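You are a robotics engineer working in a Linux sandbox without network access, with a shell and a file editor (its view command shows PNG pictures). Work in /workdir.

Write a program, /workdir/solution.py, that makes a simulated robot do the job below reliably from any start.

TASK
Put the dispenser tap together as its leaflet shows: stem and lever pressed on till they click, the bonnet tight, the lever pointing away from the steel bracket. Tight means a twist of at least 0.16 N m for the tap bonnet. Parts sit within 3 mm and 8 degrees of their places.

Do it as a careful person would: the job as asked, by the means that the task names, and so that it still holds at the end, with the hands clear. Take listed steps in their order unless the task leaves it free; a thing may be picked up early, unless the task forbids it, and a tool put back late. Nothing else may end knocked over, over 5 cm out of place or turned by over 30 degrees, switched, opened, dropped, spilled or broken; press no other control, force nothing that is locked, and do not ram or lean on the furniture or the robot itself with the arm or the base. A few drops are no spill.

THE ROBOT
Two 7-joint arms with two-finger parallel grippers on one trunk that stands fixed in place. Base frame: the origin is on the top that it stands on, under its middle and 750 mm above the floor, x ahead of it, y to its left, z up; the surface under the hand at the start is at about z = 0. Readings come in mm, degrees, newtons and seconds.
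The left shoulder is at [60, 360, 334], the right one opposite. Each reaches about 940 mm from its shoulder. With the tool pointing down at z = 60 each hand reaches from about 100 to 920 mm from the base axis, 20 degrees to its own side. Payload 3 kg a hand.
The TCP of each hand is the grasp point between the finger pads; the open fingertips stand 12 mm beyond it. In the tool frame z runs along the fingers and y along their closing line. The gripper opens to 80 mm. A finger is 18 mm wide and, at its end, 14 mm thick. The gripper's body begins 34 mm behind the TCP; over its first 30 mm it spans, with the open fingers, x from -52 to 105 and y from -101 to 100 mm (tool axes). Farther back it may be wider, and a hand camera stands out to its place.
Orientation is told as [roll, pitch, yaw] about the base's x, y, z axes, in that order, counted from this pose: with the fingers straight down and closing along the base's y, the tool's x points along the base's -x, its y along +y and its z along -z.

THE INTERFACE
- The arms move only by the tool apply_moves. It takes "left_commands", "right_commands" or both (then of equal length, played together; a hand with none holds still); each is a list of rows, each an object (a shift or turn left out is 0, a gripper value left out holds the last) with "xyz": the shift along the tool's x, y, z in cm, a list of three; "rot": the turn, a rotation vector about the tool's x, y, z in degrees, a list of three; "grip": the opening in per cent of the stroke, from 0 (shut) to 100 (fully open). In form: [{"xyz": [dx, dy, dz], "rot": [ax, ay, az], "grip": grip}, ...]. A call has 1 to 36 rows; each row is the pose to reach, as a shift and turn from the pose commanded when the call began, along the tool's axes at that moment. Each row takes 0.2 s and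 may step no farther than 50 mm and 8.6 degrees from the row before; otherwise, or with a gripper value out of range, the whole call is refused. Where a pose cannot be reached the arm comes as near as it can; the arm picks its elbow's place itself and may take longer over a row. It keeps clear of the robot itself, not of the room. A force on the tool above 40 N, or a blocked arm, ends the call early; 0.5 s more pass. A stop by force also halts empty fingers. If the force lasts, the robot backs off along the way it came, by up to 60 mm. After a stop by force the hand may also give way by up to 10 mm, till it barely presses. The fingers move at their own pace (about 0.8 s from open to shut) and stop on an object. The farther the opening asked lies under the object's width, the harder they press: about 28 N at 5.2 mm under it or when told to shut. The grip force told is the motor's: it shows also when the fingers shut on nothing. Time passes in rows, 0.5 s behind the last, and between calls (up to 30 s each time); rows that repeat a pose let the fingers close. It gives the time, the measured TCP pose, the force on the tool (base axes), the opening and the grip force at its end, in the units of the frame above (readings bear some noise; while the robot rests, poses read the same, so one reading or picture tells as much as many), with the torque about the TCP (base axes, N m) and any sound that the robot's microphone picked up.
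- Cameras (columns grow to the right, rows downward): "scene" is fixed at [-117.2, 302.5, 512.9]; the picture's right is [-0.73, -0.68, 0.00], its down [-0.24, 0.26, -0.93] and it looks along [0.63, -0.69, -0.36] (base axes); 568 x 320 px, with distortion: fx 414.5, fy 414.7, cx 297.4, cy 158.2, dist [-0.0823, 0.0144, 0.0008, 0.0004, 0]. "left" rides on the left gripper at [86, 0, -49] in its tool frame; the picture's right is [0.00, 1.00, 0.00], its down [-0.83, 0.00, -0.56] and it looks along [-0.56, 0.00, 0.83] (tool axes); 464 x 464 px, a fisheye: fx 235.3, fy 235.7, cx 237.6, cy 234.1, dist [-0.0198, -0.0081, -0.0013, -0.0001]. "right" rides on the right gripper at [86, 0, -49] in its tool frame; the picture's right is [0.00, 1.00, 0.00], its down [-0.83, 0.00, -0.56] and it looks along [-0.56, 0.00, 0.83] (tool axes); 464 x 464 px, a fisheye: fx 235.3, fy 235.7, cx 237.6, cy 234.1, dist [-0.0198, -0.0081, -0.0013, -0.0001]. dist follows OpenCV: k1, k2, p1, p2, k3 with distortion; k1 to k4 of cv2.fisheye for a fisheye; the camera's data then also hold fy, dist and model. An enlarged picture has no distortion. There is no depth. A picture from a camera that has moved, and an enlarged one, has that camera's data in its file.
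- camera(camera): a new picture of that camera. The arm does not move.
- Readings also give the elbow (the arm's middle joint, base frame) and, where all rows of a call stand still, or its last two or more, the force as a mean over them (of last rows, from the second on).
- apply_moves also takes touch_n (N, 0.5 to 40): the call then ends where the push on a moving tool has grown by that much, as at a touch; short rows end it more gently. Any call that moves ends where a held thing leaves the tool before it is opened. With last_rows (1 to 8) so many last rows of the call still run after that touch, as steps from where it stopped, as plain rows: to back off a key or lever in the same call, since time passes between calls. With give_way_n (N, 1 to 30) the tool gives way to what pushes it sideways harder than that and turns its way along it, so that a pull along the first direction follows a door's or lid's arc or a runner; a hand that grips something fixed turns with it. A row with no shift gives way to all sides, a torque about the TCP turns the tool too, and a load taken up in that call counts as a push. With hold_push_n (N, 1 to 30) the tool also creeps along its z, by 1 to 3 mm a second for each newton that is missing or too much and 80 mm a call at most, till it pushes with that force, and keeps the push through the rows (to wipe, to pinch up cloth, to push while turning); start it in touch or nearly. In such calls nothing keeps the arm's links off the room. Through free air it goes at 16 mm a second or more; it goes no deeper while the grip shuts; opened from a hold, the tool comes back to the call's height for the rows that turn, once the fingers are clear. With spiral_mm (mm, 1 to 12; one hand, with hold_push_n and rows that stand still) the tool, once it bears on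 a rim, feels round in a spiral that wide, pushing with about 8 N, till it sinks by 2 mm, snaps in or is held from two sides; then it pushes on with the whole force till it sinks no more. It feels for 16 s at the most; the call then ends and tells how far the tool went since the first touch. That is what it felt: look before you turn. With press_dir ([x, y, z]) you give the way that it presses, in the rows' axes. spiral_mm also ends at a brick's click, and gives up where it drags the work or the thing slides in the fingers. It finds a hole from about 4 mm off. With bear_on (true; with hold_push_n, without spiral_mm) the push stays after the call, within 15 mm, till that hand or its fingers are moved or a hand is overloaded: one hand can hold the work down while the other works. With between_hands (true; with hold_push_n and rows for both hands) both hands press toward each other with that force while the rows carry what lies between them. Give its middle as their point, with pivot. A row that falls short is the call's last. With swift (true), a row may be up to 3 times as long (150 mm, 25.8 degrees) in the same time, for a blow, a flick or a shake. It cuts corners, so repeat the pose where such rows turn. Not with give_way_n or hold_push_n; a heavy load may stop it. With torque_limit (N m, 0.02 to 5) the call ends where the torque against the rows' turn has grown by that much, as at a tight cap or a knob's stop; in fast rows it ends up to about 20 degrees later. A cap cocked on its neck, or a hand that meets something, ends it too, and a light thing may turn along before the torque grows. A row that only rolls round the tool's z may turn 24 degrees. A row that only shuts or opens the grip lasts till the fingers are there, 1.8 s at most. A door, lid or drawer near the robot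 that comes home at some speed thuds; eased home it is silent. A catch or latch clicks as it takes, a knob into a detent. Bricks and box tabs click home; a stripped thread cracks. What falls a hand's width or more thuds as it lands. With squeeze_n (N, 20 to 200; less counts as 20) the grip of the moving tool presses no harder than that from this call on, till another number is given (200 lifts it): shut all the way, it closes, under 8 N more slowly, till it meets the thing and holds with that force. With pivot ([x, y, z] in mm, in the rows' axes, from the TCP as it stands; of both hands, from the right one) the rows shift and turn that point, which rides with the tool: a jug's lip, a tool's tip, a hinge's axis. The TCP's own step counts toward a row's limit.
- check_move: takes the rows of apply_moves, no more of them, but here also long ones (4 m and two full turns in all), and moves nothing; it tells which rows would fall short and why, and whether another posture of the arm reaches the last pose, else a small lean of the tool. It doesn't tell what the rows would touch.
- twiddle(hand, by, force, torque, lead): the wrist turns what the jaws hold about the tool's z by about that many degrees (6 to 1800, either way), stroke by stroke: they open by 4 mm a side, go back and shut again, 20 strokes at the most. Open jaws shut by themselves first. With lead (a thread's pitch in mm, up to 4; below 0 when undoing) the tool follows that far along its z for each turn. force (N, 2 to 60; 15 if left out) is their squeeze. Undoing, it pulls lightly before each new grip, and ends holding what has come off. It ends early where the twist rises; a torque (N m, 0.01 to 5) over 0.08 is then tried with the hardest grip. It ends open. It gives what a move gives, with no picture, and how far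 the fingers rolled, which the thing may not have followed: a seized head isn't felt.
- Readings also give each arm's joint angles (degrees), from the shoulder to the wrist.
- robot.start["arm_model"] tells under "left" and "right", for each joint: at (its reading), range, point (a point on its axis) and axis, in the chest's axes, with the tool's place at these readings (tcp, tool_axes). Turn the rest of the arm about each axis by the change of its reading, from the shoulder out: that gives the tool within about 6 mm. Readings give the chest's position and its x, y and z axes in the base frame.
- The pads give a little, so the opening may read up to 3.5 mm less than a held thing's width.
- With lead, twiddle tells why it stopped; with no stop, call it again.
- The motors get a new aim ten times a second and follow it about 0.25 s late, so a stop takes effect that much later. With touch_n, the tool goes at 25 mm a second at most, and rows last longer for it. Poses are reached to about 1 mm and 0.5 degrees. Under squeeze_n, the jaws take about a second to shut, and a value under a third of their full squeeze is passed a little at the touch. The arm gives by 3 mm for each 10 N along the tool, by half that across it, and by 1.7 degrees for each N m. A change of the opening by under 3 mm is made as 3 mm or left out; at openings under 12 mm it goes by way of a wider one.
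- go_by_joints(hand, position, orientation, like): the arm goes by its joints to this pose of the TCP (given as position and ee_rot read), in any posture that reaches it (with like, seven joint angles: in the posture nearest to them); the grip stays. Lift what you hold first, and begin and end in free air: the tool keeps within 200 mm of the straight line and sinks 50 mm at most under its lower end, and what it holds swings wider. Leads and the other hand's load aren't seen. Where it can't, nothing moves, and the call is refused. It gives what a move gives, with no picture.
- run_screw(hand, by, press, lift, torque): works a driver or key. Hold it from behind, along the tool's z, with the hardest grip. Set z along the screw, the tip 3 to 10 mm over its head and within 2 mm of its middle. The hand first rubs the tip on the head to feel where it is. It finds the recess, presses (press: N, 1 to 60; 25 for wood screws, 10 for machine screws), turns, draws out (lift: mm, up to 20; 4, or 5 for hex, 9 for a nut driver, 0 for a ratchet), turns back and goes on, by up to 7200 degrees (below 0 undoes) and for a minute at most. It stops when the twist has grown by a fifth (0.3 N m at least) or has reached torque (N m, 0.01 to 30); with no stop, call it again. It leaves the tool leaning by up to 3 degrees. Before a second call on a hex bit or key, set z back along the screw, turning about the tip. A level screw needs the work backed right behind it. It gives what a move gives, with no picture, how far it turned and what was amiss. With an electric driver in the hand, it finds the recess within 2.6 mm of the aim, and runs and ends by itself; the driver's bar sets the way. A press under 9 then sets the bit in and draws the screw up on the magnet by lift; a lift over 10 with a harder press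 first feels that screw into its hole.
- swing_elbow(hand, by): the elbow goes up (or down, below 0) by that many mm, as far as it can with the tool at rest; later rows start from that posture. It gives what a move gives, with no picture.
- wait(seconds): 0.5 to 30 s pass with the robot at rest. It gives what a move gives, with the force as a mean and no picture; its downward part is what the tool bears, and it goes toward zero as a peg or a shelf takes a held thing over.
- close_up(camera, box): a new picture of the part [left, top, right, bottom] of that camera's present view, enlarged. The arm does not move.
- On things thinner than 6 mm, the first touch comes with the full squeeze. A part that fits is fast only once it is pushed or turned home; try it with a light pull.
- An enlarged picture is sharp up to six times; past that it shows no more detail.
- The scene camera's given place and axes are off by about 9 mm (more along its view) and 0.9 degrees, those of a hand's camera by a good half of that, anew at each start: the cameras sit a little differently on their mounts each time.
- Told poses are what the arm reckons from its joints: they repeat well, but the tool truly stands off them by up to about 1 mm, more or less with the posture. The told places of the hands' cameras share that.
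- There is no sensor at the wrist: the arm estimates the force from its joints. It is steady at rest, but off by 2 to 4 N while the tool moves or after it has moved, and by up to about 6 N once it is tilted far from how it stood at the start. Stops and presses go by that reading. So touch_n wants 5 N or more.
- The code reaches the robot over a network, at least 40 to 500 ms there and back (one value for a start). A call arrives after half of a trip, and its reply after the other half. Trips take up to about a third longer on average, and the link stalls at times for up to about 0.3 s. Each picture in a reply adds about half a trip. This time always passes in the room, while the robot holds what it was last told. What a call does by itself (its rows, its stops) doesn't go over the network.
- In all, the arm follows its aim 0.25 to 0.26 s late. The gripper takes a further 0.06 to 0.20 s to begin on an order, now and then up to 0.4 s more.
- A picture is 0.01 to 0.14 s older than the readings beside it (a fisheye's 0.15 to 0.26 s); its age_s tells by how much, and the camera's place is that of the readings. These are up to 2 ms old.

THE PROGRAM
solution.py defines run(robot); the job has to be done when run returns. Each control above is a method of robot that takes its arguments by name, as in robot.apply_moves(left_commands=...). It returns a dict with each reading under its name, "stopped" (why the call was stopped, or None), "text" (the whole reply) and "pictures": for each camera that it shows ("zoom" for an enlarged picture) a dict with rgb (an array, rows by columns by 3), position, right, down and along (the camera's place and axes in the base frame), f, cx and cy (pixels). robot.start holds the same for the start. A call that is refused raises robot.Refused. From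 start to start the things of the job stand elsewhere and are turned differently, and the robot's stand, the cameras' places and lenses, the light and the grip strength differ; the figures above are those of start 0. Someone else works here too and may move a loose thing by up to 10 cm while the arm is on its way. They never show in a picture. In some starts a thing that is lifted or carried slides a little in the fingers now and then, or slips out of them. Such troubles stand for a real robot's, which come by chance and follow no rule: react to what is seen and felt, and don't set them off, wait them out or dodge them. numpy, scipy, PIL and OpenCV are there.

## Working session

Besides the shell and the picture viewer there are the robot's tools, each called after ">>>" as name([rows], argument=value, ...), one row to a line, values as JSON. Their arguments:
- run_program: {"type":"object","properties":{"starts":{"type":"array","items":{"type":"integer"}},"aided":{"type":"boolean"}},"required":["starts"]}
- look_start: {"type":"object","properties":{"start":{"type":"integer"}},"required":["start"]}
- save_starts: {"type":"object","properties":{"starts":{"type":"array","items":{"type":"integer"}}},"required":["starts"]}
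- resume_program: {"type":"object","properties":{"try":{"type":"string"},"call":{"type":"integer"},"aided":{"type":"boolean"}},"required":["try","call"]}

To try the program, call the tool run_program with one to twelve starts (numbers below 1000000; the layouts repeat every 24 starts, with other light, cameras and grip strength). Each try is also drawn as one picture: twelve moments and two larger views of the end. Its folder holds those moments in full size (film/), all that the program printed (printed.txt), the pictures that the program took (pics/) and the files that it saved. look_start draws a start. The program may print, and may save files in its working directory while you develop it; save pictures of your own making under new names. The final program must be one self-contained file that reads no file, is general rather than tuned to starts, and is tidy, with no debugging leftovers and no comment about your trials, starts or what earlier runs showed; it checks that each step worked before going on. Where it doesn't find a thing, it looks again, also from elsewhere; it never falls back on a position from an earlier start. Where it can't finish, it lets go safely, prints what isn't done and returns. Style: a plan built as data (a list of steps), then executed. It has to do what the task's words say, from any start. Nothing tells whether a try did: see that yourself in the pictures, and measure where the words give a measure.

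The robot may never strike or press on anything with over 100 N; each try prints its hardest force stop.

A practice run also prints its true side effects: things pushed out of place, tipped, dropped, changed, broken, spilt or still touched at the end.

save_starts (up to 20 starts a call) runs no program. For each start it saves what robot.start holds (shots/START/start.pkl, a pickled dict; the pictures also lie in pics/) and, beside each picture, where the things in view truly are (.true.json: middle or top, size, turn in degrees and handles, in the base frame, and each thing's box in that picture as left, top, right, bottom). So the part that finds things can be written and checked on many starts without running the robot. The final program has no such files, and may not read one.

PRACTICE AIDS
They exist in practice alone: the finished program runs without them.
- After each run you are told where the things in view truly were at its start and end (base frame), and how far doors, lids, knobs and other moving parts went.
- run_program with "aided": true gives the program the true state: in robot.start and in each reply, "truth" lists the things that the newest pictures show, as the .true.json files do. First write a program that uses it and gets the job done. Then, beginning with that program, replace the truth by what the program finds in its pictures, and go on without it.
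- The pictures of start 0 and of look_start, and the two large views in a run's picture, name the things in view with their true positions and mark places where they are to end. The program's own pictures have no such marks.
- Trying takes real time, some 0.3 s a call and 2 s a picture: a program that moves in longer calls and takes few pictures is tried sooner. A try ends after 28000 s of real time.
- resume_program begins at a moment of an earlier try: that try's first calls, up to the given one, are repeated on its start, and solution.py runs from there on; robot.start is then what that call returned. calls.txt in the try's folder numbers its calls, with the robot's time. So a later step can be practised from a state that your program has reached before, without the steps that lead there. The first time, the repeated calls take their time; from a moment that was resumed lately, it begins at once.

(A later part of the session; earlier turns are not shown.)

View /workdir/runs/061_start204/film.png

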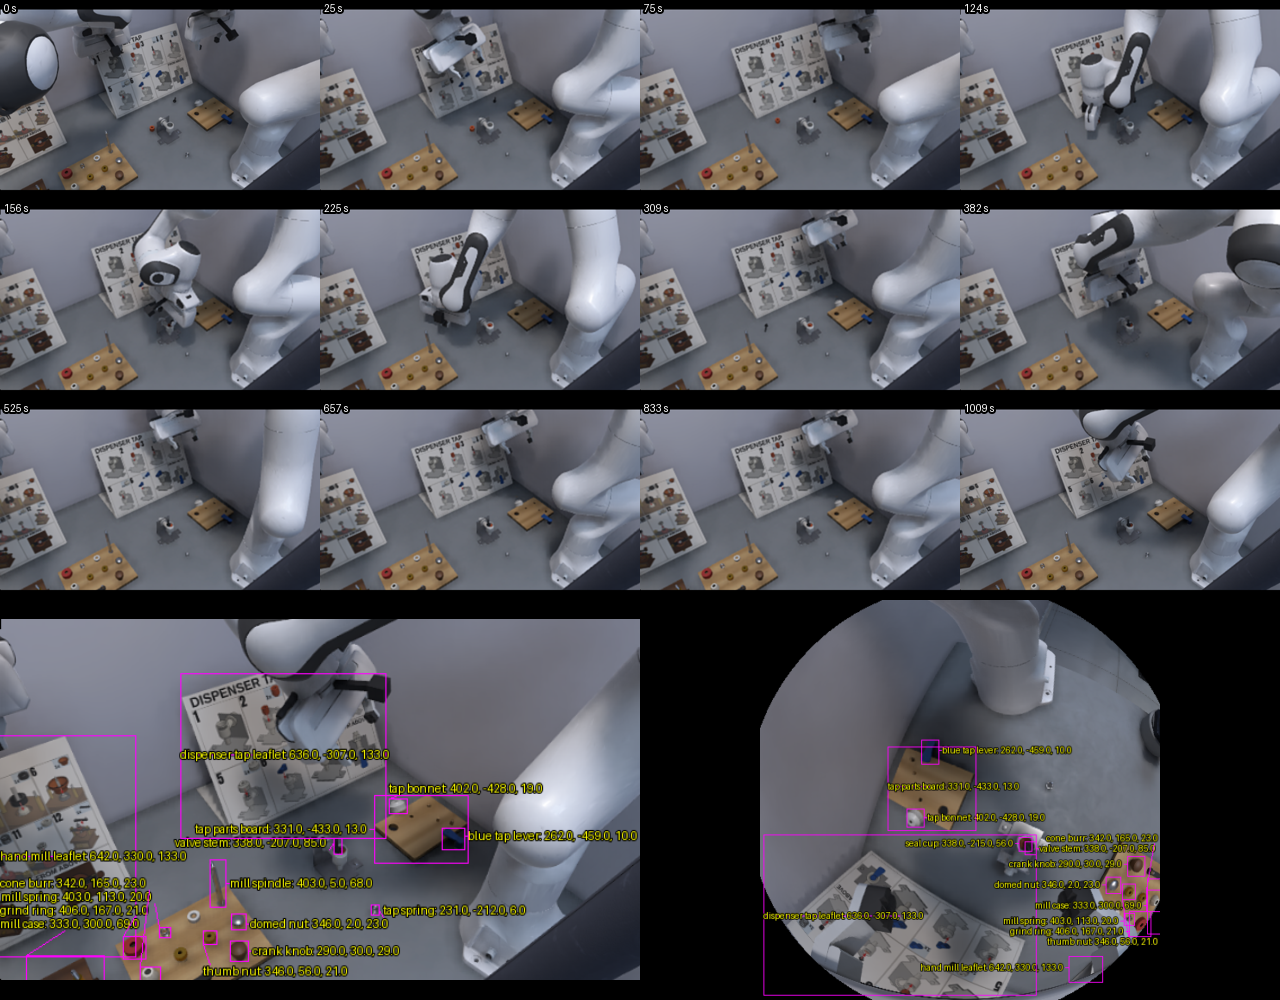

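```bash
cd /workdir && cut -c1-220 runs/061_start204/log.txt | sed -n 1,260p
```

```text
STEP move the left hand out of the way call 0 cpu 1
#1 t1 wa  sec=0.5 [ 381.3 -410.3  328.8]  F [0.  0.2 0. ] 0.0 op 80.0 0   
#2 t3 ap   [ 381.3 -410.3  328.8]  F [0.  0.2 0. ] 0.0 op 80.0 0   
#3 t6 go   [ 381.3 -410.2  328.8] [-8,-41,0,156,0,64,-9] F [-0.1  0.2 -0.1] 0.0 op 80.0 0   
STEP find the tap and its parts call 3 cpu 1
#4 t7 ap 2  [ 381.3 -410.3  328.7]  F [ 0.   0.2 -0.1] -0.02 op 30.3 0   
#6 t9 ap 2  [ 381.3 -410.3  328.7]  F [ 0.   0.2 -0.2] -0.01 op 80.0 0   
#8 t11 go   [ 337.5 -242.9  313. ] [11,-19,18,140,-6,94,7] F [ 0.2 -1.2  0.1] -0.13 op 80.0 0  dev 0  
#17 t13 go   [ 323.1 -382.5  323.5] [-11,-36,7,151,1,88,15] F [-0.2  1.1  1.4] -0.02 op 80.0 0  dev 1  
#26 t16 go   [ 468.7 -384.8  303. ] [31,12,-35,110,0,109,-5] F [-2.   0.4  0.1] -0.08 op 80.0 0  dev 0  
While trying to find the tap and its parts: the fingers do not show as they should
#35 t19 ap 2  [ 468.5 -385.   303. ]  F [-2.2  0.3  0.2] -0.1 op 30.2 0   
#37 t21 ap 2  [ 468.5 -385.   303. ]  F [-2.1  0.3  0.2] -0.09 op 80.0 0   
#39 t25 go   [ 404.4 -179.2  307.5] [-46,5,72,120,1,101,22] F [-1.1 -0.6  0.3] -0.05 op 80.0 0  dev 6  
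#48 t28 go   [ 303.4 -305.8  334.1] [2,-42,9,153,5,89,7] F [ 0.2 -0.9  0.9] 0.0 op 80.0 0  dev 0  
#57 t31 go   [ 412.1 -400.1  309.8] [-47,-8,43,128,-4,98,7] F [-2.   1.1 -1.6] 0.1 op 80.0 0  dev 3  
SURVEY tap [ 341.  -209.7   -0.2] board [ 335.  -428.7   -3.4] 
    lever mid [ 266.8 -455.6    7.5] tilt 3.8 az 163 yaw 7.3  
    seal cup mid [ 408.4 -173.4   10. ] tilt 0.0 az -156 yaw 1.4  
    stem mid [ 492.2 -356.3    6.1] tilt 98.4 az -45 yaw 134.7  
    bonnet mid [ 406.6 -423.9   12.1] tilt 33.7 az 0 yaw 4.0  
    spring mid [ 234.4 -209.5    5.7] tilt 0.0 az 121 yaw -1.6 
STEP put the seal cup into the body call 65 cpu 87
PICK seal cup cost 8 point [ 0.  0. 17.] w 19.8  pitch 30 lean 30 goal [ 411.6 -172.    23. ] open 29.8 q [ -4.  27.  30. 130. -13.  58.  14.] 9s
#66 t63 ap 2  [ 411.9 -400.   309.7]  F [-2.1  1.2 -1.9] 0.15 op 30.0 0   
#67 t66 go   [ 431.9 -162.9   61.5] [-2,27,29,129,-13,58,14] F [-0.2 -0.1  2.3] -0.02 op 30.0 0  dev 1  
#68 t66 ap 2  [ 432.  -163.3   61.8]  F [-0.3 -0.5  2.2] -0.05 op 30.0 0   
  o0 look seal cup mid [ 400.6 -180.6   10. ] tilt 0.0 az -137 yaw 29.8 sup 0.23 
While trying to put the seal cup into the body: the seal cup is not where it was
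#70 t70 ap 2  [ 432.  -163.3   61.7]  F [-0.3 -0.5  2.3] -0.05 op 80.0 0   
#71 t72 go   [ 338.1 -243.4  313.7] [10,-19,18,140,-6,94,7] F [-1.1  0.2  1.3] 0.05 op 80.0 0  dev 1  
#79 t75 go   [ 323.3 -382.6  323.1] [-11,-36,7,151,1,88,15] F [0.5 0.8 1.1] 0.04 op 80.0 0  dev 0  
#87 t77 go   [ 395.9 -378.4  325.2] [9,-12,-13,131,1,98,5] F [-0.1 -1.3  0.3] 0.0 op 80.0 0  dev 1  
#88 t79 go   [ 468.9 -385.2  302.7] [31,12,-34,110,0,109,-5] F [-2.1  0.8  0.9] 0.11 op 80.0 0  dev 0  
SURVEY tap [ 341.  -209.7   -0.2] board [ 335.2 -428.4   -1.4] 
    lever mid [ 264.4 -455.1    5.3] tilt 1.7 az -136 yaw 7.4  
    seal cup mid [ 478.5 -150.6   12.6] tilt 1.0 az -94 yaw 2.9  
    stem mid [ 492.8 -358.6    8.8] tilt 99.4 az -46 yaw 143.9  
    bonnet mid [ 406.6 -422.9   20.7] tilt 34.8 az 1 yaw 0.5  
    spring mid [ 233.4 -209.4    5.7] tilt 0.0 az 7 yaw -1.3 
PICK seal cup cost 6 point [ 0.  0. 17.] w 19.8  pitch 0 lean 1 goal [ 478.5 -150.8   26.6] open 29.8 q [-15.  22.  37. 142. -33.  23.   5.] 1s
#96 t111 ap 2  [ 468.8 -385.   302.7]  F [-1.9  0.7  0.8] 0.11 op 30.3 0   
#97 t114 go   [ 402.8 -197.1  142.2] [-24,-8,52,158,10,31,-23] F [1.  0.2 1.3] 0.09 op 30.3 0  dev 1  
#98 t116 go   [ 479.1 -151.2   71.6] [-14,22,35,142,-31,22,4] F [-0.2 -1.4  0.1] 0.05 op 30.3 0  dev 2  
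#99 t117 ap 2  [ 478.9 -151.2   71.7]  F [-0.4 -1.3  0.1] 0.05 op 30.3 0   
  o1 look seal cup mid [ 476.9 -151.4   12.6] tilt 0.9 az -84 yaw 54.2 sup 1.00 
#101 t119 ap 4  [ 476.6 -151.2   48.4]  F [ 1.1 -1.7  1.5] -0.04 op 30.3 0   
  o2 look seal cup mid [ 477.  -151.3   12.6] tilt 0.8 az -98 yaw 29.2 sup 0.98 
#103 t120 ap 5 tou=7 [ 477.  -151.9   37.6]  F [ 0.7 -0.7  1. ] 0.03 op 30.3 0   
#104 t122 ap 4 tou=7 [ 477.6 -151.2   31.2]  F [ 0.4 -2.2  1.9] 0.07 op 30.3 0   
#105 t123 ap 3 tou=7 [ 476.3 -151.9   26. ]  F [ 0.4 -0.9  0.7] 0.15 op 30.3 0   
#106 t124 ap 2  [ 476.2 -151.8   26.1] [-6,29,26,140,-40,18,10] F [-0.2 -0.2  1. ] 0.13 op 12.9 23  STOP stopped in row 2 : the held thing left the tool; the commanded pose is 
#107 t126 ap 2  [ 476.2 -151.9   26.1]  F [-0.1 -0.2  1.1] 0.13 op 12.9 23   
  o3 held seal cup mid [ 475.4 -150.2   12.1] tilt 0.3 az -64 yaw 45.1 sup 0.51 point [-0.5  1.7  7.1] moved [0.4 1.6 0.5] [ 0.2  0.6 -0. ] 
#109 t129 ap 9  [ 476.4 -152.2   71.6]  F [ 0.1 -0.7  0.8] -0.06 op 12.9 23   
#110 t131 go   [ 384.8 -158.   145. ] [-32,-14,68,158,33,32,-50] F [2.3 1.  0.3] 0.04 op 12.9 23  dev 2  
#111 t133 go   [ 341.9 -211.   115. ] [-37,-28,80,166,59,33,-73] F [ 0.2 -0.6  1.6] -0.08 op 12.9 23  dev 3  
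#112 t134 ap 2  [ 341.9 -210.8  114.7]  F [ 0.3 -0.7  1.4] -0.07 op 12.9 23   
  o4 held seal cup mid [ 340.6 -209.4  100.7] tilt 0.7 az 52 yaw 60.1 sup 0.54 point [-0.5  1.8  7. ] moved [-0.   0.1 -0.1] [ 0.2  0.6 -0. ] 
FEEL_IN call 113
#114 t135 ap 3  [ 341.8 -211.2  108.2]  F [ 0.7 -0.1  1.1] -0.07 op 12.9 23   
#115 t136 ap 2  [ 341.8 -211.2  103.3]  F [ 0.9 -0.8  2. ] -0.12 op 12.9 23   
  o5 held seal cup mid [ 340.6 -209.8   89.3] tilt 0.8 az 78 yaw 60.1 sup 0.62 point [-0.5  1.7  7.1] moved [-0.  -0.   0.1] [ 0.3  0.6 -0. ] 
  tap [ 339.1 -209.6    0.5] by [-1.9  0.   0.7] sight [ 0.3  0.7 -0.6]
#117 t138 ap 3 tou=7 [ 341.  -211.    99.4]  F [ 0.9 -1.4  1.9] -0.06 op 12.9 23   
#118 t139 ap 3 tou=7 [ 340.4 -211.7   96.1]  F [ 1.  -0.5  0.3] -0.03 op 12.9 23   
#119 t140 ap 2  [ 340.2 -211.6   94. ]  F [ 1.5 -0.8  1.1] -0.01 op 12.9 23   
#120 t141 ap 2  [ 340.2 -211.4   93.2]  F [ 1.2 -1.2  1.9] -0.02 op 12.9 22   
#121 t142 ap 2  [ 340.3 -211.6   91.2]  F [ 0.  -1.9  3.4] -0.01 op 12.9 23   
#122 t143 ap 2  [ 340.3 -211.9   90.8]  F [-0.8 -2.2  5.2] 0.0 op 12.9 23   
SUNK push 4.9 held at [ 339.2 -210.2   66.8]
#123 t144 ap 2  [ 340.5 -212.1   90.8]  F [ 1.  -1.5  2.2] -0.01 op 12.9 23   
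LET_GO call 123
#124 t145 ap 2  [ 340.5 -212.1   90.8]  F [ 1.1 -1.   1.6] 0.0 op 29.9 0   
#125 t147 ap 5  [ 339.9 -212.   114.2]  F [ 0.4 -1.2  0.2] -0.14 op 29.9 0   
#126 t148 ap 2  [ 340.  -212.   114.1]  F [ 0.4 -1.2  0.3] -0.13 op 59.9 0   
#127 t150 go   [ 402.5 -191.5  131.7] [-34,-4,72,158,104,8,-37] F [ 2.4 -1.2 -0.7] -0.06 op 59.9 0  dev 3  
#128 t152 go   [ 341.6 -206.6  108. ] [-40,16,72,150,145,-16,3] F [ 2.4 -0.7 -0.1] 0.06 op 59.9 0  dev 3  
#129 t153 ap 2  [ 341.7 -206.6  108. ]  F [ 2.3 -0.7 -0.1] 0.05 op 59.9 0   
  tap [ 339.7 -209.7    0.3] by [0. 0. 0.] sight [-0.3 -0.6 -0.8]
  o6 INTAP seal cup None 
#131 t154 ap 2  [ 341.7 -206.7  108. ]  F [ 2.3 -0.6 -0.2] 0.05 op 59.9 0   
#132 t156 go   [ 349.5 -204.9  118.7] [-40,15,74,148,144,-18,-27] F [ 0.1 -1.  -1.1] -0.13 op 59.9 0  dev 5  
#133 t157 go   [ 356.3 -202.   131.3] [-37,12,72,147,149,-20,-63] F [ 1.6 -0.3 -0.9] -0.1 op 59.9 0  dev 3  
#134 t159 go   [ 363.  -195.8  144.4] [-33,9,69,145,153,-21,-99] F [ 0.  -0.9  0.3] -0.09 op 59.9 0  dev 2  
#135 t160 go   [ 367.2 -188.4  159.7] [-33,6,70,143,156,-23,-132] F [ 0.3 -1.9 -0.5] -0.03 op 59.9 0  dev 5  
#136 t162 go   [ 342.5 -207.8  107.6] [-6,7,43,151,150,-12,-144] F [ 0.8 -0.6  0.7] 0.17 op 59.9 0  dev 5  
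#137 t163 ap 2  [ 342.6 -207.8  107.9]  F [ 0.7 -0.5  0.5] 0.16 op 59.9 0   
  tap [ 341.4 -210.7    0.9] by [ 1.7 -1.   0.6] sight [ 0.7  0.5 -0.5]
  o7 INTAP seal cup [ 0.   0.  46.3] tilt 0.0 yaw -179.5 sup 0.24 
STEP put the stem into the seal cup call 138 cpu 180
PICK stem cost 29 point [ 0.  0. 27.] w 7  pitch -100 lean 1 goal [ 497.9 -363.8   15.1] open 24.1 q [ 65.  33. -56. 143.  61.  31. -17.] 27s
#139 t186 ap 2  [ 342.6 -207.8  107.9]  F [ 1.2 -0.1  1.1] 0.18 op 23.9 0   
#140 t188 go   [ 391.1 -190.4  115.4] [23,6,14,147,144,-7,-128] F [ 0.9 -0.6 -2.4] -0.02 op 23.9 0  dev 12  
#141 t189 go   [ 448.8 -177.7  138.3] [42,7,-12,140,160,-3,-137] F [-0.3 -0.9 -0.7] -0.08 op 23.9 0  dev 2  
#142 t191 go   [ 501.2 -244.    98.9] [51,16,-28,142,126,9,-96] F [-0.2 -1.1 -2.1] 0.03 op 23.9 0  dev 0  
#143 t192 go   [ 517.  -296.9   70.7] [56,24,-39,142,94,18,-57] F [ 2.1 -1.   1.2] 0.03 op 23.9 0  dev 3  
#144 t194 go   [ 497.7 -364.6   60.2] [64,32,-55,144,60,30,-16] F [ 0.8  1.2 -0.2] -0.03 op 23.9 0  dev 2  
#145 t195 ap 2  [ 497.9 -364.3   60.2]  F [ 0.8  1.2 -0.2] -0.02 op 23.9 0   
  o8 look stem mid [ 493.6 -362.8    8.8] tilt 99.4 az -45 yaw 134.6 sup 0.77 
PICK stem cost 27 point [ 0.  0. 27.] w 7  pitch -105 lean 6 goal [ 498.1 -367.7   15. ] open 24.1 q [ 63.  31. -51. 145.  64.  22. -20.] 4s
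#147 t200 ap 2  [ 497.9 -364.4   60.2]  F [ 0.8  1.2 -0.2] -0.03 op 23.9 0   
#148 t201 go   [ 498.  -367.3   59.9] [61,29,-50,146,62,20,-19] F [0.6 0.  0.3] -0.1 op 23.9 0  dev 2  
#149 t202 ap 2  [ 498.  -367.2   59.8]  F [0.5 0.  0.3] -0.1 op 23.9 0   
  o9 look stem mid [ 493.5 -362.7    8.8] tilt 99.3 az -45 yaw 134.5 sup 0.78 
#151 t204 ap 4  [ 497.4 -367.8   36.6]  F [ 1.  -0.2  2.6] -0.06 op 23.9 0   
  o10 look stem mid [ 493.2 -362.5    8.8] tilt 99.2 az -45 yaw 135.0 sup 0.78 
#153 t206 ap 5 tou=7 [ 497.9 -367.3   25.9]  F [ 0.  -0.8  1.6] 0.09 op 23.9 0   
#154 t207 ap 4 tou=7 [ 498.1 -367.4   19.8]  F [ 1. -1. -1.] 0.04 op 23.9 0   
#155 t208 ap 3 tou=7 [ 497.8 -367.6   15.2]  F [-0.1  0.5  1. ] 0.06 op 23.9 0   
#156 t209 ap 2  [ 497.6 -367.4   15. ]  F [-0.5 -0.5  0.5] 0.0 op 5.9 27   
  o11 held stem mid [ 492.3 -363.4    9. ] tilt 99.3 az -25 yaw 153.2 sup 0.70 point [-0.2  1.4  7.2] moved [ 0.   1.4 -0.3] [0.  0.1 0.1] 
#158 t212 ap 9  [ 497.7 -367.1   59.7]  F [-0.3 -0.9 -0.2] -0.06 op 5.9 27   
LAYPLAN stem mid [ 475.  -105.1    7.9] tilt 98.4 az 120 yaw -60.0 up [-0.99, -0.0, -0.15] rest 0 lean 6 pitch -105 firm True False
LAY_DOWN call 158
#159 t217 go   [ 477.5 -290.2   58.5] [55,20,-37,149,36,17,-20] F [ 0.1 -0.9  0.6] -0.03 op 5.9 28  dev 0  
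#160 t218 go   [ 454.5 -206.2   79.1] [50,12,-26,153,10,13,-21] F [ 0.9 -1.8 -1.2] -0.05 op 5.9 27  dev 1  
#161 t219 go   [ 462.3 -148.    74.5] [38,15,-9,147,7,15,-48] F [ 0.2 -1.3 -0.2] -0.03 op 5.9 27  dev 1  
#162 t221 go   [464.5 -83.7  81.6] [25,18,8,142,2,17,-72] F [-0.3 -1.9 -0.4] 0.05 op 5.9 27  dev 1  
#163 t222 go   [472.7 -98.8  57.3] [5,24,24,138,-8,20,-86] F [0.4 0.2 1.1] 0.11 op 5.9 28  dev 1  
#164 t223 ap 2  [472.7 -98.6  57.4]  F [0.5 0.2 1.1] 0.11 op 5.9 27   
  o12 held stem mid [ 474.6 -105.1   51.2] tilt 98.6 az 120 yaw -61.2 sup 0.79 point [-0.   1.6  7.4] moved [0.2 0.2 0.1] [-0.1  0.4 -0.3] 
#166 t225 ap 4  [473.1 -99.2  35.8]  F [ 0.7 -1.4  2. ] 0.14 op 5.9 26   
#167 t226 ap 5 tou=7 [472.8 -99.   24.4]  F [-0.3 -0.9  2.3] 0.06 op 5.9 27   
#168 t228 ap 4 tou=7 [472.8 -98.9  17.6]  F [ 0.5 -1.3  1.1] 0.05 op 5.9 27   
#169 t229 ap 3 tou=7 [473.  -98.8  14.7] [9,31,19,136,-12,15,-84] F [ 0.1 -1.4  1.2] 0.05 op 5.9 27  STOP stopped in row 3 : the force on the tool changed by as much as was ask 
#170 t230 ap 2 tou=7 [473.  -98.9  14.6] [9,31,19,136,-12,15,-84] F [ 0.  -1.3  1.9] 0.06 op 5.9 27  STOP stopped in row 2 : the force on the tool changed by as much as was ask 
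LET_GO call 170
#171 t231 ap 2  [473.  -98.9  14.5]  F [ 0.1 -1.3  1.4] 0.05 op 19.8 0   
#172 t234 ap 9  [472.6 -99.1  56.6]  F [ 0.7 -1.6 -0.2] -0.03 op 19.8 0   
PICK stem cost 12 point [ 0.  0. 27.] w 7  pitch 90 lean 8 goal [470.2 -98.4  14.2] open 39.5 q [ 41.  21.  -9. 141. -17.  15.  79.] 1s
#173 t236 ap 2  [472.5 -98.8  57.5]  F [-0.1 -1.9  0.2] -0.03 op 39.8 0   
#174 t238 go   [481.9 -48.4 173.4] [4,11,31,132,0,38,-83] F [ 1.2 -1.2 -0.5] -0.11 op 39.8 0  dev 2  
#175 t239 go   [505.4 -50.9 207.9] [7,8,27,130,-2,39,-49] F [0.1 0.4 1.1] 0.07 op 39.8 0  dev 1  
#176 t241 go   [526.  -53.4 248.8] [10,5,24,129,-2,40,-16] F [-0.1 -1.3  0.1] -0.12 op 39.8 0  dev 5  
#177 t242 go   [515.8 -63.7 179. ] [22,10,11,133,-8,31,16] F [ 0.3 -0.3  0.6] 0.09 op 39.8 0  dev 2  
#178 t244 go   [496.  -77.8 114. ] [32,16,0,137,-13,23,48] F [ 0.7 -2.   2.2] -0.02 op 39.8 0  dev 1  
#179 t245 go   [470.9 -98.8  57.5] [42,21,-10,141,-16,14,78] F [ 0.3 -0.1  0.6] -0.07 op 39.8 0  dev 1  
#180 t246 ap 2  [470.9 -98.8  57.6]  F [ 0.5 -0.1  0.6] -0.07 op 39.8 0   
  o13 look stem mid [ 484.  -108.9    7.4] tilt 98.5 az 120 yaw 83.1 sup 0.73 
PICK stem cost 9 point [ 0.  0. 27.] w 7  pitch 90 lean 8 goal [ 479.3 -102.    14.2] open 39.5 q [ 27.  22.   3. 139. -29.  17.  87.] 1s
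#182 t249 ap 2  [470.9 -98.8  57.6]  F [ 0.5 -0.1  0.7] -0.06 op 39.8 0   
#183 t250 go   [ 479.5 -102.    58.4] [28,22,2,139,-28,17,86] F [-0.4 -0.8  1.5] 0.0 op 39.8 0  dev 1  
#184 t252 ap 2  [ 479.4 -102.    58.3]  F [-0.4 -0.7  1.5] 0.0 op 39.8 0   
  o14 look stem mid [ 483.5 -108.9    7.4] tilt 98.5 az 120 yaw 120.3 sup 0.85 
#186 t253 ap 4  [ 479.  -102.2   36.3]  F [ 1.  -1.1  0.7] 0.06 op 39.8 0   
  o15 look stem mid [ 482.9 -108.9    8.4] tilt 98.2 az 121 yaw 138.7 sup 0.74 
#188 t256 ap 5 tou=7 [ 478.4 -102.    25.6]  F [0.5 0.  0.5] 0.12 op 39.8 0   
#189 t257 ap 4 tou=7 [ 478.2 -102.2   19.4]  F [ 0.1 -1.   1. ] 0.11 op 39.8 0   
#190 t258 ap 3 tou=7 [ 478.6 -101.7   15.2]  F [-0.1 -0.8  2.2] 0.14 op 39.8 0   
#191 t260 ap 2  [ 478.6 -101.8   15.1]  F [-0.1 -0.8  2.2] 0.15 op 13.7 27   
#192 t261 ap 2  [ 478.6 -101.8   15.1]  F [-0.2 -0.7  2.2] 0.14 op 39.6 0   
While trying to put the stem into the seal cup: the stem is not in the fingers
#193 t264 ap 9  [ 478.4 -102.    59.7]  F [-0.2 -0.4 -1.1] -0.06 op 39.6 0   
#194 t265 ap 2  [ 478.5 -102.    59.6]  F [-0.2 -0.5 -1.1] -0.05 op 79.6 0   
#195 t267 go   [ 474.3 -145.7  161.3] [-8,13,37,130,-13,59,54] F [-0.9  0.7  1.1] 0.01 op 79.6 0  dev 2  
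#196 t268 go   [ 404.2 -178.1  307.5] [-47,5,74,120,1,101,22] F [-1.6  1.  -0.7] 0.06 op 79.6 0  dev 4  
#204 t271 go   [ 360.2 -260.6  304.4] [-23,-19,42,136,3,95,14] F [-0.8  1.7 -0.1] 0.08 op 79.6 0  dev 0  
#205 t273 go   [ 303.2 -305.8  334.3] [2,-42,9,153,5,89,7] F [-0.5 -0.5  0.9] -0.05 op 79.6 0  dev 0  
#213 t276 go   [ 360.2 -351.4  327.6] [-22,-24,26,140,0,94,8] F [-2.5 -0.5  0.5] 0.19 op 79.6 0  dev 2  
#214 t277 go   [ 412.5 -400.4  309.5] [-46,-8,42,128,-4,98,8] F [-0.7  0.7  1.8] 0.15 op 79.6 0  dev 3  
SURVEY tap [ 340.4 -210.1    0.5] board [ 335.3 -429.1   -3.9] 
    lever mid [ 265.4 -456.8    3.5] tilt 1.4 az 154 yaw 6.9  
    stem mid [479.  -94.3   6.1] tilt 98.4 az 141 yaw -39.2  
    bonnet mid [ 406.9 -424.4   11.3] tilt 34.0 az 1 yaw 1.0  
    spring mid [ 234.2 -209.2    5.8] tilt 0.0 az 108 yaw -0.7 
PICK stem cost 16 point [ 0.  0. 27.] w 7  pitch 90 lean 8 goal [472.3 -89.3  14.2] open 20.5 q [ 18.  23.  12. 138. -39.  18.  85.] 2s
#222 t309 ap 2  [ 412.3 -400.1  309.8]  F [-0.7  0.8  1.7] 0.16 op 20.4 0   
#223 t311 go   [ 514.7 -293.6  178.7] [-13,8,26,133,-21,58,46] F [-2.2  1.   0.6] 0.04 op 20.4 0  dev 1  
#224 t313 go   [472.7 -89.2  58. ] [18,23,12,138,-39,18,85] F [ 1.2 -1.6  1.6] -0.05 op 20.4 0  dev 0  
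#225 t314 ap 2  [472.6 -89.2  57.6]  F [ 0.9 -1.3  1.6] -0.04 op 20.4 0   
  o16 look stem mid [483.2 -99.8   7.4] tilt 98.9 az 141 yaw 140.1 sup 0.78 
PICK stem cost 17 point [ 0.  0. 27.] w 7  pitch 90 lean 9 goal [476.3 -94.8  14.2] open 25.5 q [ 35.  22.  -4. 140. -24.  14.  73.] 2s
#227 t318 ap 2  [472.6 -89.2  57.6]  F [ 0.9 -1.3  1.5] -0.04 op 25.4 0   
#228 t319 go   [476.3 -94.8  58.4] [35,22,-4,140,-23,14,72] F [-0.4 -0.6  0.2] -0.11 op 25.4 0  dev 1  
#229 t320 ap 2  [476.5 -94.6  58.8]  F [-0.4 -0.4  0.1] -0.11 op 25.4 0   
  o17 look stem mid [482.9 -99.6   7.4] tilt 98.9 az 141 yaw 141.1 sup 0.85 
#231 t322 ap 4  [476.6 -94.5  36.2]  F [ 0.  -0.8  0.7] 0.07 op 25.4 0   
  o18 look stem mid [483.3 -99.9   7.4] tilt 98.9 az 141 yaw 141.1 sup 0.73 
#233 t324 ap 5 tou=7 [476.  -95.1  24.8]  F [-0.1 -0.5  0.9] 0.03 op 25.4 0   
#234 t325 ap 4 tou=7 [476.8 -94.5  18.5]  F [ 0.8 -0.1  0.9] -0.09 op 25.4 0   
#235 t326 ap 3 tou=7 [476.4 -95.4  14.8]  F [ 1.  -0.8  1.2] -0.02 op 25.4 0   
#236 t327 ap 2  [476.4 -95.4  14.8]  F [ 1.  -0.9  1.2] -0.03 op 5.9 26   
  o19 held stem mid [484.8 -96.9   9.5] tilt 97.7 az 160 yaw 163.4 sup 0.63 point [0.  1.4 6.4] moved [-0.3  1.4 -2.2] [-0.   1.3  0.9] 
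#238 t330 ap 9  [476.3 -95.4  58.3]  F [-0.5 -0.1 -1.2] -0.22 op 5.9 27   
#239 t332 go   [ 452.8 -242.6   73.1] [39,16,-19,143,-6,39,63] F [ 0.4  0.9 -0.8] -0.08 op 5.9 27  dev 1  
#240 t334 go   [ 371.6 -301.   111.9] [44,10,-34,145,10,64,54] F [1.2 1.5 0.1] 0.02 op 5.9 27  dev 2  
#241 t335 go   [ 345.6 -270.   140. ] [46,17,-44,140,33,88,42] F [ 0.1 -0.9 -0.5] -0.22 op 5.9 27  dev 3  
#242 t336 go   [ 382.8 -224.6  201.2] [52,25,-57,135,56,112,29] F [-0.2 -1.4 -2.4] -0.4 op 5.9 27  dev 1  
#243 t338 go   [ 338.9 -216.5  118.1] [58,51,-60,156,97,131,-2] F [ 1.1  0.2 -1.3] -0.2 op 5.9 27  dev 5  
#244 t339 ap 2  [ 339.  -216.4  118.2]  F [ 1.   0.3 -1.3] -0.22 op 5.9 27   
  o20 held stem mid [ 340.6 -209.9  110.6] tilt 0.9 az -137 yaw -89.7 sup 0.66 point [0.  1.6 6.4] moved [0.  0.2 0.1] [-0.   0.7 -0.6] 
FEEL_IN call 245
#246 t341 ap 2  [ 339.  -216.2  111.9]  F [ 1.5 -0.3 -1.2] -0.19 op 5.9 28   
#247 t342 ap 2  [ 339.1 -216.2  107.3]  F [ 0.8 -0.1 -0.7] -0.26 op 5.9 27   
  o21 held stem mid [ 340.7 -209.8   99.6] tilt 0.4 az 179 yaw -89.7 sup 0.69 point [0.  1.6 6.4] moved [-0.  0. -0.] [-0.   0.  -0.3] 
  tap [ 340.4 -210.1    0.5] by [0. 0. 0.] sight [ 0.1  0.3 -0.9]
#249 t343 ap 3 tou=7 [ 339.1 -216.2  102.6]  F [ 1.2 -0.3  0.2] -0.21 op 5.9 26   
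#250 t344 ap 3 tou=7 [ 338.3 -216.8   98.9]  F [ 0.9 -0.2 -0.2] -0.21 op 5.9 27   
#251 t345 ap 2  [ 338.5 -216.6   98.1]  F [ 0.8 -0.3 -0.6] -0.2 op 5.9 27   
#252 t346 ap 2  [ 338.6 -216.8   96. ]  F [ 0.3 -0.3 -0.8] -0.25 op 5.9 26   
#253 t347 ap 2  [ 338.2 -216.6   94.9]  F [ 0.4 -1.4 -0.5] -0.23 op 5.9 27   
#254 t348 ap 2  [ 338.3 -216.7   93.1]  F [ 0.4 -0.9 -0.5] -0.22 op 5.9 28   
#255 t349 ap 2  [ 338.3 -216.6   91.6]  F [ 0.3  0.3 -0.5] -0.23 op 5.9 27   
#256 t350 ap 2  [ 338.1 -216.6   90.5]  F [ 0.3  0.1 -0.6] -0.21 op 5.9 27   
#257 t351 ap 2  [ 338.2 -216.5   89.3]  F [0.3 0.3 2.4] -0.2 op 5.9 27   
#258 t352 ap 2  [ 338.3 -216.2   89. ]  F [0.3 0.  6.4] -0.18 op 5.9 27   
SUNK push 6.6 held at [ 339.7 -209.7   61.8]
PRESS call 258
#259 t353 ap 2  [ 338.4 -216.1   88.9]  F [0.6 0.4 6.5] -0.18 op 5.9 27   
#260 t354 ap 2  [ 338.4 -216.    88.7]  F [ 0.8  0.9 10.1] -0.21 op 5.9 26   
#261 t355 ap 2  [ 338.5 -215.9   88.4]  F [-1.3 -0.8 14.2] -0.22 op 5.9 27   
#262 t356 ap 2  [ 338.4 -216.    88.4]  F [-0.2  0.8 14.7] -0.24 op 5.9 28   
#263 t357 ap 2  [ 338.5 -215.9   88.2]  F [-1.8 -1.2 18.6] -0.23 op 5.9 27   
#264 t358 ap 2  [ 338.3 -216.2   87.8]  F [-0.8  0.5 20.3] -0.23 op 5.9 27   
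#265 t359 ap 2  [ 338.3 -216.1   87.4]  F [-0.1  0.9 20.5] -0.24 op 5.9 28   
#266 t360 ap 2  [ 338.4 -215.9   85.8]  F [-0.4  1.1 20.3] -0.23 op 5.9 27   
#267 t361 ap 2  [ 338.4 -215.8   85.7]  F [-1.1  1.3 19.3] -0.21 op 5.9 27   
#268 t362 ap 2  [ 338.5 -215.8   85. ]  F [-0.7  0.4 19.8] -0.24 op 5.9 27   
#269 t363 ap 2  [ 338.7 -215.8   84.7]  F [-1.8  1.2 22. ] -0.25 op 5.9 28   
#270 t364 ap 2  [ 338.5 -215.7   84.6]  F [-1.  -0.6 25.2] -0.24 op 5.9 27   
#271 t364 ap 2  [ 338.4 -216.    84.2]  F [-3.3  0.5 28.6] -0.23 op 5.9 27   
#272 t366 ap 2  [ 338.3 -216.    84.2]  F [-1.6 -1.1 29.4] -0.24 op 5.9 27   
#273 t366 ap 2  [ 338.2 -216.    84.1]  F [-1.7 -1.7 33.1] -0.24 op 5.9 27   
SUNK push 26.7 held at [ 339.7 -209.    57. ]
#274 t368 ap 3  [ 338.3 -215.9   85.4]  F [-0.4  0.6  2.9] -0.34 op 5.9 26   
  o22 held stem mid [ 340.4 -208.6   78.6] tilt 3.8 az 98 yaw -89.8 sup 0.59 point [0.8 2.1 7.7] moved [0.8 0.5 1.3] [-0.  -5.1 -0.8] 
LET_GO call 275
#276 t370 ap 2  [ 338.3 -216.    85.7]  F [ 0.1  0.5 -2.4] -0.3 op 16.8 0   
#277 t372 ap 7  [ 337.9 -215.7  118.4]  F [ 0.1 -1.7 -1.9] -0.35 op 16.8 0   
#278 t373 ap 2  [ 338.  -215.7  118.3]  F [ 0.1 -1.7 -1.9] -0.36 op 59.5 0   
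#279 t375 go   [ 309.2 -189.   248.6] [82,27,-89,166,87,128,2] F [ 1.  -0.3 -5.1] -0.26 op 59.5 0  dev 1  
#280 t377 go   [ 256.6 -201.8  138.4] [109,29,-96,163,67,92,-4] F [ 0.1  0.2 -0.6] 0.02 op 59.5 0  dev 0  
#281 t378 go   [ 336.8 -210.3  134.5] [137,32,-103,160,48,55,-10] F [-0.4 -1.1  0.1] 0.08 op 59.5 0  dev 2  
#282 t379 ap 2  [ 336.8 -210.2  134.5]  F [-0.3 -1.3  0. ] 0.11 op 59.5 0   
  tap [ 342.3 -212.2    0.5] by [ 1.9 -2.2 -0. ] sight [ 0.5  0.  -0.9]
  o23 INTAP stem None 
#284 t381 ap 2  [ 336.8 -210.2  134.5]  F [-0.3 -1.3  0. ] 0.1 op 59.5 0   
#285 t382 go   [ 376.8 -182.1  190.3] [136,34,-108,150,43,64,-8] F [-0.3 -0.1  1. ] -0.06 op 59.5 0  dev 1  
#286 t384 go   [ 428.2 -122.4  131.8] [99,16,-69,145,58,45,-46] F [-0.1 -2.2 -1.1] -0.03 op 59.5 0  dev 4  
#287 t386 go   [509.2 -67.4 213.4] [65,4,-35,138,78,31,-86] F [ 2.2  0.1 -2.4] -0.02 op 59.5 0  dev 1  
#288 t388 go   [572.2 -85.3 400.4] [30,-10,0,132,98,16,-126] F [ 1.6 -0.5 -2.8] -0.12 op 59.5 0  dev 1  
#289 t391 go   [ 344.1 -209.   134.7] [-53,10,93,153,137,-18,-132] F [ 3.2 -0.7  0.2] 0.01 op 59.5 0  dev 5  
#290 t392 ap 2  [ 344.  -208.9  134.6]  F [ 3.2 -0.7  0.3] 0.0 op 59.5 0   
  tap [ 341.1 -211.1    1.5] by [ 0.1 -0.4  1. ] sight [ 0.6  0.4 -0.7]
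  o24 INTAP stem None 
While trying to put the stem into the seal cup: the stem does not sit in the tap
#292 t394 ap 2  [ 344.  -209.   134.6]  F [ 3.2 -0.7  0.2] -0.01 op 79.6 0   
#293 t397 go   [426.1 -59.1 199.7] [-22,-4,56,146,65,38,-62] F [ 3.  -1.8 -1.1] 0.07 op 79.6 0  dev 1  
#294 t399 go   [ 363.1 -104.1  235.9] [-4,-12,35,143,30,66,-27] F [ 1.1 -0.3  0.8] -0.12 op 79.6 0  dev 2  
#295 t400 go   [ 337.6 -243.2  313.9] [11,-19,18,140,-6,94,7] F [-2.1  1.7  1.6] 0.02 op 79.6 0  dev 0  
#303 t403 go   [ 323.3 -382.4  323.2] [-11,-35,7,151,1,88,15] F [ 0.4  1.5 -1.4] 0.2 op 79.6 0  dev 1  
#311 t405 go   [ 396.1 -378.1  325.7] [9,-12,-13,131,1,98,5] F [-0.9  0.4  1.3] 0.02 op 79.6 0  dev 1  
#312 t407 go   [ 468.4 -385.2  303. ] [31,12,-35,111,0,108,-5] F [-1.2 -0.5  0.4] -0.15 op 79.6 0  dev 0  
SURVEY tap [ 341.  -210.8    0.7] board [ 333.  -428.3   -5.2] 
    lever mid [ 264.3 -455.4    5.6] tilt 2.7 az 114 yaw 7.0  
    stem mid [ 372.1 -214.5    4. ] tilt 96.6 az 176 yaw -6.1  
    spring mid [ 233.5 -209.     5.7] tilt 0.0 az -25 yaw 0.1 
PICK NONE stem mid [ 372.1 -214.5    4. ] tilt 96.6 az 176 yaw -6.1
While trying to put the stem into the seal cup: the hand has no room round the stem
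```

```bash
cd /workdir && cat ov.py && python3 ov.py 61 204 5 6 7 19 20 21 22 23 24 && ls v | head
```

```text
import sys,glob,cv2,numpy as np
from geo import sheet
r=sorted(glob.glob('runs/%03d_start%s'%(int(sys.argv[1]),sys.argv[2])))[0]
fs=sorted(glob.glob(r+'/o*.jpg'))
if len(sys.argv)>3 and sys.argv[3]!='all':
    ids=[k for a in sys.argv[3].split(',') for k in (range(int(a.split('-')[0]),int(a.split('-')[1])+1) if '-' in a else [int(a)])]
    fs=[fs[k] for k in ids if k<len(fs)]
sc=float(sys.argv[4]) if len(sys.argv)>4 else 0.6
sheet([cv2.imread(f)[...,::-1] for f in fs],'v/m1.png',min(len(fs),int(1900/464/sc)),scale=sc,gain=False)Traceback (most recent call last):
  File "/workdir/ov.py", line 9, in <module>
    sheet([cv2.imread(f)[...,::-1] for f in fs],'v/m1.png',min(len(fs),int(1900/464/sc)),scale=sc,gain=False)
    ~~~~~^^^^^^^^^^^^^^^^^^^^^^^^^^^^^^^^^^^^^^^^^^^^^^^^^^^^^^^^^^^^^^^^^^^^^^^^^^^^^^^^^^^^^^^^^^^^^^^^^^^^
  File "/workdir/geo.py", line 29, in sheet
    m=np.zeros((H*((len(t)+cols-1)//cols),W*cols,3),np.uint8)
                   ~~~~~~~~~~~~~~~^^~~~~
ZeroDivisionError: integer division or modulo by zero
```

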